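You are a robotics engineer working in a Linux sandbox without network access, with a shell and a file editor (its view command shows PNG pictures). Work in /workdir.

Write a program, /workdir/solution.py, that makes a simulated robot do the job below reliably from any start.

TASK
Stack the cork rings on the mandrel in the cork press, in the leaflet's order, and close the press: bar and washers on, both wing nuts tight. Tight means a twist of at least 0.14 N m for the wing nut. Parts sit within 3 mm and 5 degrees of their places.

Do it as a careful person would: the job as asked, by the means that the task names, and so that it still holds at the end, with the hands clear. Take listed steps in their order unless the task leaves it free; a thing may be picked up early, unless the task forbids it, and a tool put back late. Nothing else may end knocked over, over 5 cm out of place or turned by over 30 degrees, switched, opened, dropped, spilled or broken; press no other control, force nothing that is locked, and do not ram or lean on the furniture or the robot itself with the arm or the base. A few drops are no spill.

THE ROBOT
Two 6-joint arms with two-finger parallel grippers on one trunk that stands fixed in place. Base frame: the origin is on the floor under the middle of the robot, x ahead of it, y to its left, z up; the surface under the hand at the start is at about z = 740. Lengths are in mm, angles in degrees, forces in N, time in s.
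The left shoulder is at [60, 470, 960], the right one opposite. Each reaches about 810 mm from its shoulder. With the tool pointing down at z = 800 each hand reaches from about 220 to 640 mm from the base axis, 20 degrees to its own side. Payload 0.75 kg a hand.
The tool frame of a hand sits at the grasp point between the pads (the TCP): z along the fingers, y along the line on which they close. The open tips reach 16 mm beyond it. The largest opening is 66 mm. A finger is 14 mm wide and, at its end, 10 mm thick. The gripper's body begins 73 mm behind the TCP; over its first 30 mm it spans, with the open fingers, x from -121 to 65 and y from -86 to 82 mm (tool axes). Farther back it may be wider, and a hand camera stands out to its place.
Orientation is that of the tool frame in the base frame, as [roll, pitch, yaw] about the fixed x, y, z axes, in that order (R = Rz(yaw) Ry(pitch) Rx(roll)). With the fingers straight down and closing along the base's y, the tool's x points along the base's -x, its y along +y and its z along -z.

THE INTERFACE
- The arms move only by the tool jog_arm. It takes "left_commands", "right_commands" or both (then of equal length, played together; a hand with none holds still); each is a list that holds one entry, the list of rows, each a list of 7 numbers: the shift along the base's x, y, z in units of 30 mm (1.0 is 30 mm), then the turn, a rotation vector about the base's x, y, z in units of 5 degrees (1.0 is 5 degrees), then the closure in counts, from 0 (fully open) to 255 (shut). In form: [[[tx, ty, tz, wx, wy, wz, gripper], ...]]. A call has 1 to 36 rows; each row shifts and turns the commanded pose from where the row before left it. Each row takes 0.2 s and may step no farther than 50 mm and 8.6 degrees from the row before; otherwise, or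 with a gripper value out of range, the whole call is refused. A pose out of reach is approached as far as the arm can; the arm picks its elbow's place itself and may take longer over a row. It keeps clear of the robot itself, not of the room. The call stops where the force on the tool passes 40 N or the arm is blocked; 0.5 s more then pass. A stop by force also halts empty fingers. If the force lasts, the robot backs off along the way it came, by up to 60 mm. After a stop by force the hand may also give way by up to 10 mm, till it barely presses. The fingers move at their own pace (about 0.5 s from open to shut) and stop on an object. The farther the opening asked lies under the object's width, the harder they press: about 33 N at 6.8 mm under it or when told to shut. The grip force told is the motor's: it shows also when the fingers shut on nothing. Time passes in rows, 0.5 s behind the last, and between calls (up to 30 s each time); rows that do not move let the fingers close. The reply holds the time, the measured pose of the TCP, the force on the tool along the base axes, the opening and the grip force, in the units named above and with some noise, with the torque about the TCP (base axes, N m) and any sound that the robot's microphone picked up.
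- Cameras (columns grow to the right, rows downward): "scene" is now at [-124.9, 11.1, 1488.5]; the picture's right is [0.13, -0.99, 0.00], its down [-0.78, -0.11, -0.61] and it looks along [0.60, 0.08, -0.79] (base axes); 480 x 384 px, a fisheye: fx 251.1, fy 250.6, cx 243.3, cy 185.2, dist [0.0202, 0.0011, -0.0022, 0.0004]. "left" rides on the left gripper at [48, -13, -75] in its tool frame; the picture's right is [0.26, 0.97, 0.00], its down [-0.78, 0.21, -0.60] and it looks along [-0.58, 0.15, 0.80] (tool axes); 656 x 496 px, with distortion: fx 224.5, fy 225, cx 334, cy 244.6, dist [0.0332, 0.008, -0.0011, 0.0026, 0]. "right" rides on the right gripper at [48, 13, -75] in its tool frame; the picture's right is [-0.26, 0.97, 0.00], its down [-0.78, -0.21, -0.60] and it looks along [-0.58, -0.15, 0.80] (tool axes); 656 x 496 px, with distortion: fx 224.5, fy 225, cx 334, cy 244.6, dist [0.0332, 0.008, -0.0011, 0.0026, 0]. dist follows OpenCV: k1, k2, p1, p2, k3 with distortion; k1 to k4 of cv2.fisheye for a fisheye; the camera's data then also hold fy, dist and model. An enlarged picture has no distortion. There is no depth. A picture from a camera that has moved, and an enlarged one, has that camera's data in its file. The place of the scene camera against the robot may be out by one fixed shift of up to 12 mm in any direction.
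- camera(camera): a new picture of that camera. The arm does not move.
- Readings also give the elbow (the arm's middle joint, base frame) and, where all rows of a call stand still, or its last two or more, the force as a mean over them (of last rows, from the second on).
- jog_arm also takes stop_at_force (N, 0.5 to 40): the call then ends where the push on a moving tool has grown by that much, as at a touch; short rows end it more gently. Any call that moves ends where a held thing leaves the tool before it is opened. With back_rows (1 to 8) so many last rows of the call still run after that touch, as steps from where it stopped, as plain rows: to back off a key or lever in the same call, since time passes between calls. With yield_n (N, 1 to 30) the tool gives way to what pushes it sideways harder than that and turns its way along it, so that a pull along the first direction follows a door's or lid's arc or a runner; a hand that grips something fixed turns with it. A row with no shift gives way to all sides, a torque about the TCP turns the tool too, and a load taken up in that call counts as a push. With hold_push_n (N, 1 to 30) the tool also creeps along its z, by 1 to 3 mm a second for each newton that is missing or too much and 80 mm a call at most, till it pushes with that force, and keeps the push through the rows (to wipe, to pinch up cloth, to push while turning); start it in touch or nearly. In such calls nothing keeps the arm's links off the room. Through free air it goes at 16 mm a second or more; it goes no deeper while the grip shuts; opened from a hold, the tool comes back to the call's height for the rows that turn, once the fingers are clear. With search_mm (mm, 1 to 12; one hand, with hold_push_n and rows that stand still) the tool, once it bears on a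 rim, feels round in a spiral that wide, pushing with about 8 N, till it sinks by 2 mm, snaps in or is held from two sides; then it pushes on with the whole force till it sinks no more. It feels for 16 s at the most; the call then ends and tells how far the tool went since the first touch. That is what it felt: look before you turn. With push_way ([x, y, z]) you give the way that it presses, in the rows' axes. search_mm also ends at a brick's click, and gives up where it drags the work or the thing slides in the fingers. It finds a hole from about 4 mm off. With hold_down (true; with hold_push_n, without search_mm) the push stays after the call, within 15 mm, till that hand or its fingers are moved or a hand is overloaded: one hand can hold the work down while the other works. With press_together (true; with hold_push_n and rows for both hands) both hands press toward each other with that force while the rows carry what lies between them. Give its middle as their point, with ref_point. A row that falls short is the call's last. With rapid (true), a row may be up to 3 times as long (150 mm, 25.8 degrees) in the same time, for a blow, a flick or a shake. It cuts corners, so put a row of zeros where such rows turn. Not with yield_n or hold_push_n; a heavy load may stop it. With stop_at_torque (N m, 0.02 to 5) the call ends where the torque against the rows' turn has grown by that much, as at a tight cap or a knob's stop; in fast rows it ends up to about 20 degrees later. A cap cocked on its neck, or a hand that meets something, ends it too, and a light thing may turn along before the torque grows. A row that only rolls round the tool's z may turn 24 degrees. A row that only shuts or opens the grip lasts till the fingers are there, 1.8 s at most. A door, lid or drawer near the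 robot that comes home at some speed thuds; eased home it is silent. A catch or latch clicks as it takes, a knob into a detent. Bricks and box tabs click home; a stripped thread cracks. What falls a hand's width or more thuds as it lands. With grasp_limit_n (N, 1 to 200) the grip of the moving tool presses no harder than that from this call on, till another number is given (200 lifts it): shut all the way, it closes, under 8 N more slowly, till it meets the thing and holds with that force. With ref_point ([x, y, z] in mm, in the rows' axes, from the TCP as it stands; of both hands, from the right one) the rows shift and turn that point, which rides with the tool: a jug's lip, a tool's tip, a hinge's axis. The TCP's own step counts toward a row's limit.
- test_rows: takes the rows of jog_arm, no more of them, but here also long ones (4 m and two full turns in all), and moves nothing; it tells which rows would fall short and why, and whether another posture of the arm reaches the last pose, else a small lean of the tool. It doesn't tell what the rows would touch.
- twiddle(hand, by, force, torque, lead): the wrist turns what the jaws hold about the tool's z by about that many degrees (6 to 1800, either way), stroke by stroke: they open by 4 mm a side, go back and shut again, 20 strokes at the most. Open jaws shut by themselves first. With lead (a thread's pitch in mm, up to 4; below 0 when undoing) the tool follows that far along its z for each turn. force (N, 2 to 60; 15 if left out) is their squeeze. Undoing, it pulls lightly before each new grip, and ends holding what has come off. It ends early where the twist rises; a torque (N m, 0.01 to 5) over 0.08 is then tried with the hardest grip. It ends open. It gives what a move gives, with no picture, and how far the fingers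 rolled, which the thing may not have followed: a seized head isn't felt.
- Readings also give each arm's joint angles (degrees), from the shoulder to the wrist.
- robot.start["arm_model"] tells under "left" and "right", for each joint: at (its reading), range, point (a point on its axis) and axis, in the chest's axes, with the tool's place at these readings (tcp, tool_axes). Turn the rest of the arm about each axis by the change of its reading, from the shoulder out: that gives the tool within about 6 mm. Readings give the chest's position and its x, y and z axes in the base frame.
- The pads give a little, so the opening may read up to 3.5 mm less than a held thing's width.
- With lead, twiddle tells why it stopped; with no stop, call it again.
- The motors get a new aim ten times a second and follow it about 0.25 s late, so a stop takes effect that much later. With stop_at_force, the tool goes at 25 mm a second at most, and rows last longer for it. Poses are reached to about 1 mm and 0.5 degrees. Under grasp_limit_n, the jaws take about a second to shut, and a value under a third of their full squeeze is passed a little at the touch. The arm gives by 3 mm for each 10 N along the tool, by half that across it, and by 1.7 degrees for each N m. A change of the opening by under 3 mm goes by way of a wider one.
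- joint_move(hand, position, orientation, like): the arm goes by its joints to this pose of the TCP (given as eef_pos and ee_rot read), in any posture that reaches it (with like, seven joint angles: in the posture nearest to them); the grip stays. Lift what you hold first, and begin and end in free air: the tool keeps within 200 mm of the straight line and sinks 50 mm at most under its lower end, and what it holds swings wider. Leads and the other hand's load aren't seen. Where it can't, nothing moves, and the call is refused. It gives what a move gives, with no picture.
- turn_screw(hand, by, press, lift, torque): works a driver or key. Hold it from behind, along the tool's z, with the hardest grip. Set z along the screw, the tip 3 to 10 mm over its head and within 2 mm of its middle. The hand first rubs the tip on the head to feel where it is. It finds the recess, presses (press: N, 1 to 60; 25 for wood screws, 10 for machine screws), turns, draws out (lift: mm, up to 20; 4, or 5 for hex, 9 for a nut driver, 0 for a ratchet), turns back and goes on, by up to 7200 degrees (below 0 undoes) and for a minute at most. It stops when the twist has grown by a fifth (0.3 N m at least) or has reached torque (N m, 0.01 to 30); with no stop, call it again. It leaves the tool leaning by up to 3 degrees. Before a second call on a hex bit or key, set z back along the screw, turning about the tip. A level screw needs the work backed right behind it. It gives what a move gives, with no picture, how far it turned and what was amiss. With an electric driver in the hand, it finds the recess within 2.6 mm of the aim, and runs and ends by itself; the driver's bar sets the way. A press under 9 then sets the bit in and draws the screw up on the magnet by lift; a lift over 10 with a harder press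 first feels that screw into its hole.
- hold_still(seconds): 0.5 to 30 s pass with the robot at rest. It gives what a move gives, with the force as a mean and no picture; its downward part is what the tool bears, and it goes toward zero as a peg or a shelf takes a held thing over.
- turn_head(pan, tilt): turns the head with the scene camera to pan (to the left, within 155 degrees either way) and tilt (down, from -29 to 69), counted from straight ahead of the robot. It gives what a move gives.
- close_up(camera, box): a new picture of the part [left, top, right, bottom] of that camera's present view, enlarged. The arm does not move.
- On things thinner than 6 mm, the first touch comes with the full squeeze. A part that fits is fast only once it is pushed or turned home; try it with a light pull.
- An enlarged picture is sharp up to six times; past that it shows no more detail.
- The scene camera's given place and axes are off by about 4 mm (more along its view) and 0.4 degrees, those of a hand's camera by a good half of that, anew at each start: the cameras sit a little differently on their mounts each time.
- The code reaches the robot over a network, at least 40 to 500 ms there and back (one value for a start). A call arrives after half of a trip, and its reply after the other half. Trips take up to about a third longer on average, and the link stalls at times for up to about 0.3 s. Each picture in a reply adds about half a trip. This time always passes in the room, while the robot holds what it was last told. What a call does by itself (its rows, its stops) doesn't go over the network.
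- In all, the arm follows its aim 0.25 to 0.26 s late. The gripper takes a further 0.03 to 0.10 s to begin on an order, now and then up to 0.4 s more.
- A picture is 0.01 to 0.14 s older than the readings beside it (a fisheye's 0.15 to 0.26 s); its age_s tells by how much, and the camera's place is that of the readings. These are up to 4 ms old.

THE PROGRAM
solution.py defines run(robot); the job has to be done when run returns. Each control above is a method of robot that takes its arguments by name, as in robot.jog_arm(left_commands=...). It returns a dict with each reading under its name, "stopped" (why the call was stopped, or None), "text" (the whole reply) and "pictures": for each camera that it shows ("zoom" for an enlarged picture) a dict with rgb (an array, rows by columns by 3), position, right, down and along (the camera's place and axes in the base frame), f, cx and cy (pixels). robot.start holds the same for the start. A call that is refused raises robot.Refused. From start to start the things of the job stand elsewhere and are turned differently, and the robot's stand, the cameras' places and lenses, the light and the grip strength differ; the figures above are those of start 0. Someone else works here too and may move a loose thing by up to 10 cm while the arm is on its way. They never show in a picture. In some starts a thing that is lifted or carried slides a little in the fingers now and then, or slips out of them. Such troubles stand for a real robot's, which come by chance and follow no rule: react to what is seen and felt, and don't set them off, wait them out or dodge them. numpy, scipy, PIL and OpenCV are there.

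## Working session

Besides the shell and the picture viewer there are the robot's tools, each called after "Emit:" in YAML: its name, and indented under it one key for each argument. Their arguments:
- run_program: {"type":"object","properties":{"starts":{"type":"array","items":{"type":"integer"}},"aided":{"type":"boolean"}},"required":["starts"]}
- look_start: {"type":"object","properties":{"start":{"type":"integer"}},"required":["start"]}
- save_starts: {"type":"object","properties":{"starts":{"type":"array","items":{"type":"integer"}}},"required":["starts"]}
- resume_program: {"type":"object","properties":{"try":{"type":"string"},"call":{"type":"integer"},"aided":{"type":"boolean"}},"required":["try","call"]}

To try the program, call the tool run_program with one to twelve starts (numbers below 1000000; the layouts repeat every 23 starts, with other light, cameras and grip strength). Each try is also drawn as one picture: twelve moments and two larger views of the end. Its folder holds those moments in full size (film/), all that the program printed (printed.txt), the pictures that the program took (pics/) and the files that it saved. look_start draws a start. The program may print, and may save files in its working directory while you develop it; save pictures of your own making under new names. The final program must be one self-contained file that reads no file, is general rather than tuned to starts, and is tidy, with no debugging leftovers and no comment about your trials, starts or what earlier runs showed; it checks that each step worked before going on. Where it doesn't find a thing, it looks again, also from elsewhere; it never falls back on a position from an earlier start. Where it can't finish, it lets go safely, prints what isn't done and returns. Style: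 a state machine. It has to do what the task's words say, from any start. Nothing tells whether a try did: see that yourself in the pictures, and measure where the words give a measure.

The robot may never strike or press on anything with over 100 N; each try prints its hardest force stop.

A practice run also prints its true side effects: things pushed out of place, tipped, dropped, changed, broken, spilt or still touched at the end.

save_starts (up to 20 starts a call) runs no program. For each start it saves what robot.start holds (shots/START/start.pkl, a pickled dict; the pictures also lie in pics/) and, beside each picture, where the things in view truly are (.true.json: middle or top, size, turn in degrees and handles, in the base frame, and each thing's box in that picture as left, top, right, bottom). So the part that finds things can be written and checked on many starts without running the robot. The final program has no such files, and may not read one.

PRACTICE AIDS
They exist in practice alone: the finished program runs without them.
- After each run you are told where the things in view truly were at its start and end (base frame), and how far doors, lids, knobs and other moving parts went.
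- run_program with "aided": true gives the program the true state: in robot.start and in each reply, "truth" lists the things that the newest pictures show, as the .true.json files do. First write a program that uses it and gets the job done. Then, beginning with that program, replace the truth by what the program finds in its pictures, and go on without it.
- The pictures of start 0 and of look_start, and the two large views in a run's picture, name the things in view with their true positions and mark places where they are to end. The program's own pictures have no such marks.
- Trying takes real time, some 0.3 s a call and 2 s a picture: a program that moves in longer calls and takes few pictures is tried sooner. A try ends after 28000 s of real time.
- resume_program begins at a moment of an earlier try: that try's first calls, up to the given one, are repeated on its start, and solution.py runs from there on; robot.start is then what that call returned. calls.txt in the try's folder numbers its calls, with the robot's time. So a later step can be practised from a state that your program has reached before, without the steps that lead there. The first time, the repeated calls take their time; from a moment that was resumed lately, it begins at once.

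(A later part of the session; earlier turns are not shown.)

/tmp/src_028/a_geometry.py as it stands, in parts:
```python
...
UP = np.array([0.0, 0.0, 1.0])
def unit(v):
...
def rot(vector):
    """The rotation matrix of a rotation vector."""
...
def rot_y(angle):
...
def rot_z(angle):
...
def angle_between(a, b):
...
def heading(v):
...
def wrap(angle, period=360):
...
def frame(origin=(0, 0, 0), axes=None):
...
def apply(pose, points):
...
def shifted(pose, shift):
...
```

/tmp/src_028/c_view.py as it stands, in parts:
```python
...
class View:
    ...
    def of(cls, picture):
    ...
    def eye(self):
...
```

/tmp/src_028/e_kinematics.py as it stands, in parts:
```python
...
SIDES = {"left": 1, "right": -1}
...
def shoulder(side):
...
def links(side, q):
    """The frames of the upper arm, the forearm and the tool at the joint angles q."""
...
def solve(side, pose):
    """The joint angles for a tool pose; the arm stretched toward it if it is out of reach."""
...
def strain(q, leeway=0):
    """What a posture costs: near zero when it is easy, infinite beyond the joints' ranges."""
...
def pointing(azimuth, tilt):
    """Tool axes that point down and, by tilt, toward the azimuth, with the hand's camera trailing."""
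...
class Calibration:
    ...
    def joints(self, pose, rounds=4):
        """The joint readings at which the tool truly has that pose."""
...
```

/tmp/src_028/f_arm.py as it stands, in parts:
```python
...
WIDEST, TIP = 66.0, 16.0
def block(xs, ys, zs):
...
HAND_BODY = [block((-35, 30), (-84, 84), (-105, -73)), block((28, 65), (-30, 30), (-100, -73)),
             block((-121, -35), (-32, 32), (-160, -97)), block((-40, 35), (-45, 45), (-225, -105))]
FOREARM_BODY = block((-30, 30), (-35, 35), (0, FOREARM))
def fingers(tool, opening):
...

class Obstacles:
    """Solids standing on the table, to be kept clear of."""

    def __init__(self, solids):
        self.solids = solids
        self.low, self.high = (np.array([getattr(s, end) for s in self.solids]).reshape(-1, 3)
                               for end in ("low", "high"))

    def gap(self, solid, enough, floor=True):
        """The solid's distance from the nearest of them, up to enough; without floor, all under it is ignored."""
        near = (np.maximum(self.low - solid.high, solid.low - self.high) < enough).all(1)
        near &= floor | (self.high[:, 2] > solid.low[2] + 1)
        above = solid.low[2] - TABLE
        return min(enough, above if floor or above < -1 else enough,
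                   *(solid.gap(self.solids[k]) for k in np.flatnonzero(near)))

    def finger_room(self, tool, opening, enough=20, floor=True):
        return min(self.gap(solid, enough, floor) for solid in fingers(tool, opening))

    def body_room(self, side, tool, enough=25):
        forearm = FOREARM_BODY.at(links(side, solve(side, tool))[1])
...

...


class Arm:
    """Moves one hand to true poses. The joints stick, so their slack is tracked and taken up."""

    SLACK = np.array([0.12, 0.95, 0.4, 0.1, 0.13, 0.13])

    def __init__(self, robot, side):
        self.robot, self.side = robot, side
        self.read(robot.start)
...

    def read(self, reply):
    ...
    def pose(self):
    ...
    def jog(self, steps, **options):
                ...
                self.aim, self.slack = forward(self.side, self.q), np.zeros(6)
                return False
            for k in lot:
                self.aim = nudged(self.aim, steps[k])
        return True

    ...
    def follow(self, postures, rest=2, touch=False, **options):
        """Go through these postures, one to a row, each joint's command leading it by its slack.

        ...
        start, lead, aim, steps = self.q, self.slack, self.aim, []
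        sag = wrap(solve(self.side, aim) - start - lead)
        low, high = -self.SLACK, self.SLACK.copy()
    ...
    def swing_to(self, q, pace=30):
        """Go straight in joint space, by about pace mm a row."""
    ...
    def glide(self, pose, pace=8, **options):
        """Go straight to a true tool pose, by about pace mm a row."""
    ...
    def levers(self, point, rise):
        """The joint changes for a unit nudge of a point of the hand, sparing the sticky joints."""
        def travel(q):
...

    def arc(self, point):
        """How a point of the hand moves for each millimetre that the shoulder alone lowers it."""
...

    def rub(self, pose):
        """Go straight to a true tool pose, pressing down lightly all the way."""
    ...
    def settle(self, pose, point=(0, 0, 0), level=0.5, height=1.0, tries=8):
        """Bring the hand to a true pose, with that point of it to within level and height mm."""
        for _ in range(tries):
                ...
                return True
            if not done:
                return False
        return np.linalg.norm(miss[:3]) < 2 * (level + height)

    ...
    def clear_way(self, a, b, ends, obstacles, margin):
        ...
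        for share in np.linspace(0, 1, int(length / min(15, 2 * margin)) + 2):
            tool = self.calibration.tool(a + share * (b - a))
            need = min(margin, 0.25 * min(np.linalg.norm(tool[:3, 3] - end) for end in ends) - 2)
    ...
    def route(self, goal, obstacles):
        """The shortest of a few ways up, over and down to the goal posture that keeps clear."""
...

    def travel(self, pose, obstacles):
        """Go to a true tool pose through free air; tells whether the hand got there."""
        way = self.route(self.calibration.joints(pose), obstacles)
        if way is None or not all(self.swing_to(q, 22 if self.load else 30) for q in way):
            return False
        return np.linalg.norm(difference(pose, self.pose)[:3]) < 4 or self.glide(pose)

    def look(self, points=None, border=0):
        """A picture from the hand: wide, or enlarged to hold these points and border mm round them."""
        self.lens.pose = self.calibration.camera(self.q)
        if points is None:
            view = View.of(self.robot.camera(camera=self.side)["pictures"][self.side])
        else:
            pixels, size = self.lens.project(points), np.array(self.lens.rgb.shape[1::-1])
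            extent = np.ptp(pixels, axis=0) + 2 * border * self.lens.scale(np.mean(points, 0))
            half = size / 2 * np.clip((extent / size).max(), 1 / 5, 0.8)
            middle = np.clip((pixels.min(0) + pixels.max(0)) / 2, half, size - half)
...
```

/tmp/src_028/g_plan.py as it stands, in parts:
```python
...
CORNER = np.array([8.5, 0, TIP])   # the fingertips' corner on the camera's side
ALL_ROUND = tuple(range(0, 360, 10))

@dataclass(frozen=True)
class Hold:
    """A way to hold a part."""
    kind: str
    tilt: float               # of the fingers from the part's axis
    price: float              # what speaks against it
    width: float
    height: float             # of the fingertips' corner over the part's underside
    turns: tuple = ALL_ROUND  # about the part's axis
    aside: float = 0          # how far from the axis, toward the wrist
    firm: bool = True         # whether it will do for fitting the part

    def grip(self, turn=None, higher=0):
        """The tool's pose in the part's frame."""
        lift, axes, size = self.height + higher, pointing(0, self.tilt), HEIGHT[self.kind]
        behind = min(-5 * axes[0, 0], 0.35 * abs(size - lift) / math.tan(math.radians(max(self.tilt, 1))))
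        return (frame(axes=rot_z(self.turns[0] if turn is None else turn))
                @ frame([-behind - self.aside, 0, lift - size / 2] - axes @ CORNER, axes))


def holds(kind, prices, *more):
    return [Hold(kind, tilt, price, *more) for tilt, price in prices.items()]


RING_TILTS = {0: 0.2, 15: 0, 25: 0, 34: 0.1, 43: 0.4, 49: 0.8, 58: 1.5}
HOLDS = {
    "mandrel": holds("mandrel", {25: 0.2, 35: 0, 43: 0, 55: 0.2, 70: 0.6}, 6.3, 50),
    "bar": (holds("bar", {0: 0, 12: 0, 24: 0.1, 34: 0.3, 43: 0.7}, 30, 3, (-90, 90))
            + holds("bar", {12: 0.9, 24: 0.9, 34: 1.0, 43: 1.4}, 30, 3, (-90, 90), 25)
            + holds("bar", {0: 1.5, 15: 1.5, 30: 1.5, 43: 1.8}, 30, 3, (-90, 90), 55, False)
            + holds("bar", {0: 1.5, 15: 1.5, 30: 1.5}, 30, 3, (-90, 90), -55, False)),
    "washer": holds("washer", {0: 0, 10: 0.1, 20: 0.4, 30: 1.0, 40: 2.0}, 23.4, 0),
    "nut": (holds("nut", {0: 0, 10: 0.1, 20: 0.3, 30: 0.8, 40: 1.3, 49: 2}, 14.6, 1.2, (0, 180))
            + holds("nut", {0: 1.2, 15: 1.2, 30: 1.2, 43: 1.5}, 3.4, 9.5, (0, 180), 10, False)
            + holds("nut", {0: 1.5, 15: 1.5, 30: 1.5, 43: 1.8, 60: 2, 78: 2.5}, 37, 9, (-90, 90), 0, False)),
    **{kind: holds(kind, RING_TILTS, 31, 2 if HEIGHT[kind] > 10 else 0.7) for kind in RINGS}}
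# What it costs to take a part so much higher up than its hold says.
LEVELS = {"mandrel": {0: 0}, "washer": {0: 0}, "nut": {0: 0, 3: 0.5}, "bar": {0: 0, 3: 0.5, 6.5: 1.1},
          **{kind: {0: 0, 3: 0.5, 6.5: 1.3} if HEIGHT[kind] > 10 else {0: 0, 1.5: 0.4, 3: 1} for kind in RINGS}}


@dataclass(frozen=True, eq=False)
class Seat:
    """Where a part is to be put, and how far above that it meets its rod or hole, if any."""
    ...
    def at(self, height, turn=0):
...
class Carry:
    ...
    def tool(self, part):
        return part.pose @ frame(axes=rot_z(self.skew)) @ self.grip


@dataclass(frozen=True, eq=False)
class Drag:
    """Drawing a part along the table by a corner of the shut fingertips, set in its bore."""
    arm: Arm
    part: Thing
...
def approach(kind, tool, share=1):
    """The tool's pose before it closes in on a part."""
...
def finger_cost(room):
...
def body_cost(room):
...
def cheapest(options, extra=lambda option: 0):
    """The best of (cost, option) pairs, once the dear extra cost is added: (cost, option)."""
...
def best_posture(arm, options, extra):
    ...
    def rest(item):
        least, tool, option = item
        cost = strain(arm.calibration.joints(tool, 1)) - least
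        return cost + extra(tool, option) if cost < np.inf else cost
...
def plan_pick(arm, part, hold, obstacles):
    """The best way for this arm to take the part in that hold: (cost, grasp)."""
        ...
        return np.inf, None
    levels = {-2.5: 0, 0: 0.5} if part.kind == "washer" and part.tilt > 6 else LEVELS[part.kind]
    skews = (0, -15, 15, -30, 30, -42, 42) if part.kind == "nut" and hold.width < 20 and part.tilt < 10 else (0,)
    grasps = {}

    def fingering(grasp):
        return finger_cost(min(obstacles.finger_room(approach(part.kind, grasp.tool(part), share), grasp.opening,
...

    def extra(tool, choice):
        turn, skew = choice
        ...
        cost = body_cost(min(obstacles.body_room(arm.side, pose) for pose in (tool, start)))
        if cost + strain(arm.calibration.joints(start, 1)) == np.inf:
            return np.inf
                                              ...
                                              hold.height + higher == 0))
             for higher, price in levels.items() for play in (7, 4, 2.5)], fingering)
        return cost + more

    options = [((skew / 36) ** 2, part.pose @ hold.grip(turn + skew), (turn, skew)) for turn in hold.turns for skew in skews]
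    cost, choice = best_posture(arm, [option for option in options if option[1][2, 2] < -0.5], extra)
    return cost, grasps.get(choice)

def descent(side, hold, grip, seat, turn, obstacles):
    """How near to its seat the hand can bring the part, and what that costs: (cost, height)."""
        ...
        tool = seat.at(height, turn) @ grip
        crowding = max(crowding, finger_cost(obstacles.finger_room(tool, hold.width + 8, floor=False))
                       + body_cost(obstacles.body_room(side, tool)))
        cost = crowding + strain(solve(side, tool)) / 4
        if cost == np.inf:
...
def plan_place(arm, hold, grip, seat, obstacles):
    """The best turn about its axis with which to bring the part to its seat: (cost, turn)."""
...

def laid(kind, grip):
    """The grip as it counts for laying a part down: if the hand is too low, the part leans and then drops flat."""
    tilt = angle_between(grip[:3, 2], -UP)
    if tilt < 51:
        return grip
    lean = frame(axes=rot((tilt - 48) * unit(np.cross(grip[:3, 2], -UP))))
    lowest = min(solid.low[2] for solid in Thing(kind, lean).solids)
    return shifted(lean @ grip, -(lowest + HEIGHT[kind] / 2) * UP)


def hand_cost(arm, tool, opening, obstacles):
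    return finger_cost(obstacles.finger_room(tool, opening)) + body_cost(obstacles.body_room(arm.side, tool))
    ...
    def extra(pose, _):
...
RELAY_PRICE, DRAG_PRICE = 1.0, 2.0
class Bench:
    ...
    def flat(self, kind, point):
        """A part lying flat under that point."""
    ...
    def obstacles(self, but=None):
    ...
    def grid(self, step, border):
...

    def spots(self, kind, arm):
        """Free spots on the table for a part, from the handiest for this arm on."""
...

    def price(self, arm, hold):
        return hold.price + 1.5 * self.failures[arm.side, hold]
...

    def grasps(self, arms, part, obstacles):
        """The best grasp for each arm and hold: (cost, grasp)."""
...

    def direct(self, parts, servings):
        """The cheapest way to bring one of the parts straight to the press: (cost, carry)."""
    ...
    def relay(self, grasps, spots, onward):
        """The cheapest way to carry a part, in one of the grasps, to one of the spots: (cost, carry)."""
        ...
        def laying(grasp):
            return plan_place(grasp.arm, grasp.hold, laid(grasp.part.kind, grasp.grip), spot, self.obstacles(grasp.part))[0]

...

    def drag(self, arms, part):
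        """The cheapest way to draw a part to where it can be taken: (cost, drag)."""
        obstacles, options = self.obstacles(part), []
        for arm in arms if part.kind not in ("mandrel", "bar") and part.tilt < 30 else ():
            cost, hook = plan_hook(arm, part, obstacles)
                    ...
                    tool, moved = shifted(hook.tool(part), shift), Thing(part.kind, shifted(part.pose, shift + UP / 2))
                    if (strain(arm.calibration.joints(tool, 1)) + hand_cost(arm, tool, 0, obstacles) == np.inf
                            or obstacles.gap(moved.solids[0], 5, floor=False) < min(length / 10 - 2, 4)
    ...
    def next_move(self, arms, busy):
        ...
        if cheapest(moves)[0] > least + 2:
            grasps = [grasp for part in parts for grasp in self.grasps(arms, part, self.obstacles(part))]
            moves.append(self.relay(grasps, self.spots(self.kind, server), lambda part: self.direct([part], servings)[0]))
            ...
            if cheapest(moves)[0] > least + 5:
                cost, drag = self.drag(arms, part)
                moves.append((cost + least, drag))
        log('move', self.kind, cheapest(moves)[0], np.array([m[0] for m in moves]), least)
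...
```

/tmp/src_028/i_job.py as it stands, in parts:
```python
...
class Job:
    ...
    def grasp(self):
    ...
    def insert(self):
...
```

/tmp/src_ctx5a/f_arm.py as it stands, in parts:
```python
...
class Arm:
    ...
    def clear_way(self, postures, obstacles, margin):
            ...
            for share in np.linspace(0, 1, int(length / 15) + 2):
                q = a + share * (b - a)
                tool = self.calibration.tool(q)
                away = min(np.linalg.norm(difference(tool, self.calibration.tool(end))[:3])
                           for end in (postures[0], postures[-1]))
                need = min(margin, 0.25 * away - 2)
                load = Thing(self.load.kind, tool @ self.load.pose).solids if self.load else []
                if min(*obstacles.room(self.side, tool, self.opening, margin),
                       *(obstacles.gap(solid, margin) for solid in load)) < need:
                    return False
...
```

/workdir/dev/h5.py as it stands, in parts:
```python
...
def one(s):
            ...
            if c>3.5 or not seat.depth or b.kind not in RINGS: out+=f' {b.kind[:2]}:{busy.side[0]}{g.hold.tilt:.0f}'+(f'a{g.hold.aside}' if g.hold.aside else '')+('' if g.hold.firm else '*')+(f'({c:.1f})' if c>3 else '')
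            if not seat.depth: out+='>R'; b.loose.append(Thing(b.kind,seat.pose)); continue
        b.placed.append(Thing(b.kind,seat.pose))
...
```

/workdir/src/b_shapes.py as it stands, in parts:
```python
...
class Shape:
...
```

```bash
cd /workdir; cat > dev/ed.py <<'E'
def sub(path, a, b):
    path='/workdir/src/'+path; s=open(path).read(); assert s.count(a)==1,(path,a,s.count(a))
    open(path,'w').write(s.replace(a,b))
def between(path, a, b, new):
    """replace from the start of a up to (not including) b"""
    path='/workdir/src/'+path; s=open(path).read(); assert s.count(a)==1,(path,a,s.count(a)); i=s.index(a); j=s.index(b,i+1) if b else len(s)
    open(path,'w').write(s[:i]+new+s[j:])
E
cd dev; python3 - <<'E'
from ed import *
F='f_arm.py'
between(F,'class Obstacles:','    def finger_room','''class Obstacles:
    """Solids to be kept clear of."""

    def __init__(self, solids):
        self.solids = solids
        self.low, self.high = (np.array([getattr(s, end) for s in self.solids]).reshape(-1, 3)
                               for end in ("low", "high"))

    def distance(self, solid, enough, heeded=True):
        """The solid's distance from the nearest of those heeded, up to enough."""
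        near = (np.maximum(self.low - solid.high, solid.low - self.high) < enough).all(1) & heeded
        return min([enough, *(solid.gap(self.solids[k]) for k in np.flatnonzero(near))])

    def gap(self, solid, enough, floor=True):
        """The solid's distance from them and the table, up to enough; without floor, all under it is ignored."""
        above = solid.low[2] - TABLE
        return min(above if floor or above < -1 else enough,
                   self.distance(solid, enough, floor | (self.high[:, 2] > solid.low[2] + 1)))

''')
sub(F,'''class Arm:
''','''# The robot's platform, and the other arm when it is parked.
OWN_BODY = {side: Obstacles([block((-200, 190), (-700, 700), (600, 835)),
                             block((-60, 170), (-350 * sign, -560 * sign), (835, 1300)),
                             block((-100, 360), (-350 * sign, -560 * sign), (1060, 1450))])
            for side, sign in SIDES.items()}


def cramped(side, q, least=6):
    """Whether the arm would come so near to the robot's own body that it refuses to move."""
    _, fore, tool = links(side, q)
    body = (FOREARM_BODY.at(fore), *(solid.at(tool) for solid in HAND_BODY), *fingers(tool, WIDEST))
    return any(OWN_BODY[side].distance(solid, least) < least for solid in body)


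def effort(side, q):
    """What a posture costs; infinite if the arm can't take it."""
    cost = strain(q)
    return np.inf if cost < np.inf and cramped(side, q) else cost


class Arm:
''')
sub(F,'''    SLACK = np.array([0.12, 0.95, 0.4, 0.1, 0.13, 0.13])
''','''    SLACK = np.array([0.12, 0.95, 0.4, 0.1, 0.13, 0.13])
    SAG = np.array([2.5, 5, 6, 6, 5, 6])   # the most that a free joint rests off its command
    FREE, PRESSING = 5, 7                  # the most bearing in free air, and the least that is sure to be a touch
''')
sub(F,'sag = wrap(solve(self.side, aim) - start - lead)','sag = np.clip(wrap(solve(self.side, aim) - start - lead), -self.SAG, self.SAG)')
between(F,'    def arc(self, point):','    def rub(','''    def fall(self, point):
        """How a point of the hand moves for each degree that the shoulder alone lowers it."""
        return apply(self.calibration.tool(self.q + np.eye(6)[1]), point) - apply(self.pose, point)

    def sink(self, nudge, point, press=0):
        """Nudge a point of the hand softly downward, wrist first; the shoulder then presses so many mm farther."""
        change = self.levers(point, True) @ nudge
        down = np.eye(6)[1] * max(change[1] - press / self.fall(point)[2], 0)
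        change[1] = 0
        return self.follow([self.q + change + share * down for share in np.linspace(0, 1, int(down[1] / 0.25) + 2)],
                           touch=True)

    def set_down(self, pose, point):
        """From just above, bring a point of the hand down on what lies under its place in that pose."""
        return self.sink(np.r_[apply(pose, point) - apply(self.pose, point), 0, 0, 0], point, 7)

''')
sub(F,'''            if not done:
                return False
        return np.linalg.norm(miss[:3]) < 2 * (level + height)''','''            if not done or self.bearing > self.PRESSING:
                return False
        return np.linalg.norm(miss[:3]) < 2 * (level + height)''')
sub(F,'''"""Bring the hand to a true pose, with that point of it to within level and height mm."""''','''"""Bring the hand to a true pose, with that point of it to within level and height mm, unless it touches."""''')
between(F,'''            tool = self.calibration.tool(a + share * (b - a))''','''                return False
        return True

    def raised''','''            q = a + share * (b - a)
            tool = self.calibration.tool(q)
            need = min(margin, 0.25 * min(np.linalg.norm(tool[:3, 3] - end) for end in ends) - 2)
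            load = Thing(self.load.kind, tool @ self.load.pose).solids if self.load else []
            if (min(*obstacles.room(self.side, tool, self.opening, margin),
                    *(obstacles.gap(solid, margin) for solid in load)) < need
                    or cramped(self.side, q, min(need + 2, 8))):
''')
between(F,'    def travel(self, pose, obstacles):','    def look(','''    def travel(self, pose, obstacles):
        """Go to a true tool pose through free air, halting shortly before it; tells whether the hand got there."""
        way = self.route(self.calibration.joints(pose), obstacles)
        if way is None:
            return False
        before = [self.q, *way][-2]
        if np.abs(way[-1] - before).max() > 25:
            way.insert(-1, 0.2 * before + 0.8 * way[-1])
        if not all(self.swing_to(q, 22 if self.load else 30) for q in way):
            return False
        return self.off(pose) < 4 or self.off(pose) < 45 and self.glide(pose) and self.off(pose) < 10

    def off(self, pose):
        return np.linalg.norm(pose[:3, 3] - self.pose[:3, 3])

''')
G='g_plan.py'
between(G,'@dataclass(frozen=True)\nclass Hold:','@dataclass(frozen=True, eq=False)\nclass Seat','''@dataclass(frozen=True)
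class Hold:
    """A way to hold a part."""
    kind: str
    tilt: float               # of the fingers from the part's axis
    price: float              # what speaks against it
    width: float
    height: float             # of the fingertips' corner over the part's underside
    turns: tuple = ALL_ROUND  # about the part's axis
    aside: float = 0          # how far from the axis, toward the wrist
    firm: bool = True         # whether it will do for fitting the part

    def grip(self, turn=None, higher=0):
        """The tool's pose in the part's frame."""
        lift, axes, size = self.height + higher, pointing(0, self.tilt), HEIGHT[self.kind]
        behind = min(-5 * axes[0, 0], 0.35 * abs(size - lift) / math.tan(math.radians(max(self.tilt, 1))))
        return (frame(axes=rot_z(self.turns[0] if turn is None else turn))
                @ frame([-behind - self.aside, 0, lift - size / 2] - axes @ CORNER, axes))

    def levels(self, part):
        """What it costs to take the part so much higher up than the hold says."""
        return {-2.5: 0, 0: 0.5} if part.kind == "washer" and part.tilt > 6 else LEVELS[part.kind]

    def skews(self, part):
        """By how much the shutting fingers may turn the part."""
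        return (0, -15, 15, -30, 30, -42, 42) if part.kind == "nut" and part.tilt < 10 else (0,)


class Pinch(Hold):
    """A nut that lies on its side, held by the tips of its wings; the tilt is from the vertical."""

    def grip(self, turn=None, higher=0):
        return (frame(9.55 * UP, ON_SIDE["nut"][:3, :3].T @ pointing(turn, self.tilt))
                @ frame([-3.5 - 3.9 * math.sin(math.radians(self.tilt)), 0, -12.3]))

    def levels(self, part):
        return {0: 0}


def holds(kind, prices, *more):
    return [Hold(kind, tilt, price, *more) for tilt, price in prices.items()]


RING_TILTS = {0: 0.2, 15: 0, 25: 0, 34: 0.1, 43: 0.4, 49: 0.8, 58: 1.5}
HOLDS = {
    "mandrel": holds("mandrel", {25: 0.2, 35: 0, 43: 0, 55: 0.2, 70: 0.6}, 6.3, 50),
    "bar": (holds("bar", {0: 0, 12: 0, 24: 0.1, 34: 0.3, 43: 0.7}, 30, 3, (-90, 90))
            + holds("bar", {12: 0.9, 24: 0.9, 34: 1.0, 43: 1.4}, 30, 3, (-90, 90), 25)
            + holds("bar", {0: 1.5, 15: 1.5, 30: 1.5, 43: 1.8}, 30, 3, (-90, 90), 55, False)
            + holds("bar", {0: 1.5, 15: 1.5, 30: 1.5}, 30, 3, (-90, 90), -55, False)),
    "washer": holds("washer", {0: 0, 10: 0.1, 20: 0.4, 30: 1.0, 40: 2.0}, 23.8, 0),
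    "nut": (holds("nut", {0: 0, 10: 0.1, 20: 0.3, 30: 0.8, 40: 1.3, 49: 2}, 14.8, 1.2, (0, 180))
            + holds("nut", {0: 1.2, 15: 1.2, 30: 1.2, 43: 1.5}, 3.4, 9.5, (0, 180), 10, False)
            + holds("nut", {0: 1.5, 15: 1.5, 30: 1.5, 43: 1.8}, 37.4, 9, (-90, 90), 0, False)),
    **{kind: holds(kind, RING_TILTS, 31.7, 2 if HEIGHT[kind] > 10 else 0.7) for kind in RINGS}}
# Pinches in which a nut can be set upright, and those in which it can only be laid down another way round.
RIGHTING = [Pinch("nut", tilt, price, 37.4, 0, (turn,), 0, False)
            for turn, tilt, price in ((90, 50, 0), (90, 46, 0.5), (-90, -42, 0.2), (-90, -38, 0.6))]
SHIFTING = [Pinch("nut", tilt, 0, 37.4, 0, (-90, 90), 0, False) for tilt in (-20, 0, 20, 40)]
LEVELS = {"mandrel": {0: 0}, "washer": {0: 0}, "nut": {0: 0, 3: 0.5}, "bar": {0: 0, 3: 0.5, 6.5: 1.1},
          **{kind: {0: 0, 3: 0.5, 6.5: 1.3} if HEIGHT[kind] > 10 else {0: 0, 1.5: 0.4, 3: 1} for kind in RINGS}}
ON_SIDE = {"nut": frame(8.6 * UP, rot([120, 0, 0])), "mandrel": frame(ROD * UP, rot_y(90))}


''')
sub(G,'''        cost = strain(arm.calibration.joints(tool, 1)) - least''','''        cost = effort(arm.side, arm.calibration.joints(tool, 1)) - least''')
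between(G,'''    levels = {-2.5: 0, 0: 0.5} if part.kind == "washer" and part.tilt > 6 else LEVELS[part.kind]
    skews''','''    def extra(tool, choice):''','''    grasps = {}

''')
sub(G,'if cost + strain(arm.calibration.joints(start, 1)) == np.inf:','if cost + effort(arm.side, arm.calibration.joints(start, 1)) == np.inf:')
sub(G,'''             for higher, price in levels.items() for play in (7, 4, 2.5)], fingering)''','''             for higher, price in hold.levels(part).items() for play in (7, 4, 2.5)],
            lambda grasp: finger_cost(grasp.room(part, obstacles)))''')
sub(G,'''for turn in hold.turns for skew in skews]''','''
               for turn in hold.turns for skew in hold.skews(part)]''')
sub(G,'''(turn, skew)) 
''','''(turn, skew))
''')
sub(G,'''        return part.pose @ frame(axes=rot_z(self.skew)) @ self.grip
''','''        return part.pose @ frame(axes=rot_z(self.skew)) @ self.grip

    def room(self, part, obstacles):
        """How much room the open fingers have as they close in on the part."""
        return min(obstacles.finger_room(approach(part.kind, self.tool(part), share), self.opening, floor=False)
                   for share in (0, 0.3))
''')
sub(G,'''if part.kind == "nut" and part.tilt < 10 else (0,)''','''if part.kind == "nut" and self.width < 20 and part.tilt < 10 else (0,)''')
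sub(G,'''        crowding = max(crowding, finger_cost(obstacles.finger_room(tool, hold.width + 8, floor=False))
                       + body_cost(obstacles.body_room(side, tool)))
        cost = crowding + strain(solve(side, tool)) / 4''','''        room = obstacles.finger_room(tool, released(hold.width), floor=False) - 3 * (hold.kind in RINGS)
        crowding = max(crowding, finger_cost(room) + body_cost(obstacles.body_room(side, tool)))
        cost = crowding + effort(side, solve(side, tool)) / 4''')
sub(G,'''def descent(side,''','''def released(width):
    """The fingers' opening when they have let go of a part of that width."""
    return width + (11 if width > 5 else 25)


def descent(side,''')
between(G,'def laid(kind, grip):','def hand_cost','''def laid(kind, grip):
    """The grip as it counts for laying a part flat: if the hand is too low, the part leans and then drops."""
    excess = angle_between(grip[:3, 2], -UP) - (48 if grip[2, 0] < 0 else 38)
    if excess < 3:
        return grip
    lean = frame(axes=rot(excess * unit(np.cross(grip[:3, 2], -UP))))
    lowest = min(solid.low[2] for solid in Thing(kind, lean).solids)
    return shifted(lean @ grip, -(lowest + HEIGHT[kind] / 2) * UP)


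''')
E
grep -n "def variants" -A12 ../src/g_plan.py
```

```text
254:def variants(part):
255-    """The frames in which a part may be taken: a round one with its y level, a lying one from either end."""
256-    poses = [part.pose] + [part.pose @ frame(axes=rot_y(180))] * (part.tilt > 60 and part.kind != "nut")
257-    if part.kind == "bar":
258-        poses = [max((part.pose @ frame(axes=rot_y(turn)) for turn in (0, 180)), key=lambda pose: pose[2, 2])]
259-    elif part.kind != "nut":
260-        poses = [pose @ frame(axes=rot_z(heading(pose[2, :2]))) for pose in poses]
261-    return [Thing(part.kind, pose, part.score) for pose in poses]
262-
263-
264-# ---------------------------------------------------------------------------------------------
265-# What is known of the table and of the things on it, and the moves that this allows.
266-# ---------------------------------------------------------------------------------------------
```

```bash
cd /workdir/dev; python3 - <<'E'
from ed import *
G='g_plan.py'
between(G,'def variants(part):','# ------','''def on_side(part):
    return part.kind == "nut" and part.tilt > 60


def variants(part):
    """The frames in which a part may be taken: a round one with its y level, a lying one from either end."""
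    if part.kind == "bar":
        poses = [max((part.pose @ frame(axes=rot_y(turn)) for turn in (0, 180)), key=lambda pose: pose[2, 2])]
    elif part.kind == "nut":
        poses = [part.pose @ frame(axes=rot_z(180 * (on_side(part) and part.pose[2, 1] < 0)))]
    else:
        poses = [part.pose @ frame(axes=rot_y(turn)) for turn in (0, 180)[:1 + (part.tilt > 60)]]
        poses = [pose @ frame(axes=rot_z(heading(pose[2, :2]))) for pose in poses]
    return [Thing(part.kind, pose, part.score) for pose in poses]


''')
sub(G,'''def laid(kind, grip):
    """The grip as it counts for laying a part flat: if the hand is too low, the part leans and then drops."""
    excess = angle_between(grip[:3, 2], -UP) - (48 if grip[2, 0] < 0 else 38)
    if excess < 3:''','''def laid(kind, grip, spot):
    """The grip as it counts for laying a part on a spot: if the hand is too low, the part leans and drops flat."""
    excess = angle_between(grip[:3, 2], -UP) - (48 if grip[2, 0] < 0 else 38)
    if excess < 3 or spot.pose[2, 2] < 0.5:''')
between(G,'    def spots(self, kind, arm):','    def price(','''    def spots(self, kind, arm, lying=False):
        """Free spots on the table for a part, upright or on its side, from the handiest for this arm on."""
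        obstacles, spots = self.obstacles(), []
        rest = ON_SIDE[kind] if lying else frame(HEIGHT[kind] / 2 * UP)
        period, ahead, turns = ((360, 90, (0,)) if kind == "nut" and lying else
                                {"nut": (180, 0, (0, 180)), "bar": (180, 90, (0, 180)),
                                 "mandrel": (360, 180, ALL_ROUND)}.get(kind, (1, 0, ALL_ROUND)))
        for point in self.grid(30, 50):
            way = point - shoulder(arm.side)
            distance = np.hypot(*way[:2])
            for yaw in range(0, period, 30) if distance < 640 else ():
                pose = frame(point, rot_z(yaw)) @ rest
                room = obstacles.gap(Thing(kind, shifted(pose, UP)).solids[0], 50, floor=False)
                if room > (30 if kind == "nut" else 15):
                    spots.append((((distance - 500) / 120) ** 2 + abs(point[1]) / 200 + (50 - room) / 20
                                  + (wrap(heading(way) - yaw - ahead, period) / 60) ** 2, Seat(pose, 0, turns)))
        return [seat for _, seat in sorted(spots, key=itemgetter(0))]

''')
between(G,'    def grasps(self, arms, part, obstacles):','    def direct(','''    def grasps(self, arms, part, ways=None):
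        """The best grasp for each arm and each way to hold the part: (cost, grasp)."""
        obstacles, ways = self.obstacles(part), ways or (RIGHTING if on_side(part) else HOLDS[part.kind])
        return [(cost + self.price(arm, hold), grasp) for arm in arms for hold in ways
                for variant in variants(part) for cost, grasp in [plan_pick(arm, variant, hold, obstacles)] if grasp]

''')
sub(G,'''            return plan_place(grasp.arm, grasp.hold, laid(grasp.part.kind, grasp.grip), spot, self.obstacles(grasp.part))[0]''',
'''            grip = laid(grasp.part.kind, grasp.grip, spot)
            return plan_place(grasp.arm, grasp.hold, grip, spot, self.obstacles(grasp.part))[0]''')
sub(G,'''    def drag(self, arms, part):''','''    def turn_about(self, arms, nut):
        """The cheapest way to lay a nut, still on its side, so that it can be set upright: (cost, carry)."""
        grasps = self.grasps(arms, nut, SHIFTING)
        spots = self.spots("nut", cheapest(grasps)[1].arm, True) if grasps else []
        cost, carry = self.relay(grasps, spots, lambda moved: cheapest(self.grasps(arms, moved))[0])
        return cost + RELAY_PRICE, carry

    def drag(self, arms, part):''')
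sub(G,'and part.tilt < 30 else ()','and part.tilt < 42 else ()')
sub(G,'''if (strain(arm.calibration.joints(tool, 1)) + hand_cost(arm, tool, 0, obstacles) == np.inf''','''if (effort(arm.side, arm.calibration.joints(tool, 1)) + hand_cost(arm, tool, 0, obstacles) == np.inf''')
sub(G,'self.grasps(arms, part, self.obstacles(part))]','self.grasps(arms, part)]')
sub(G,'''                cost, drag = self.drag(arms, part)
                moves.append((cost + least, drag))''','''                cost, move = (self.turn_about if on_side(part) else self.drag)(arms, part)
                moves.append((cost + least, move))''')
E
sed -i "s/            if not seat.depth: out+='>R'; b.loose.append(Thing(b.kind,seat.pose)); continue/            if not seat.depth: out+='>R' if seat.pose[2,2]>.5 else '>L'; b.loose.append(Thing(b.kind,seat.pose)); continue/" h5.py
export OMP_NUM_THREADS=1 OPENBLAS_NUM_THREADS=1; time python3 h5.py 2>&1 | cut -c1-300
```

```text
Still running in the background as job /tmp/bash_jobs.1000/6292ad737a29 (pid 6727).
```

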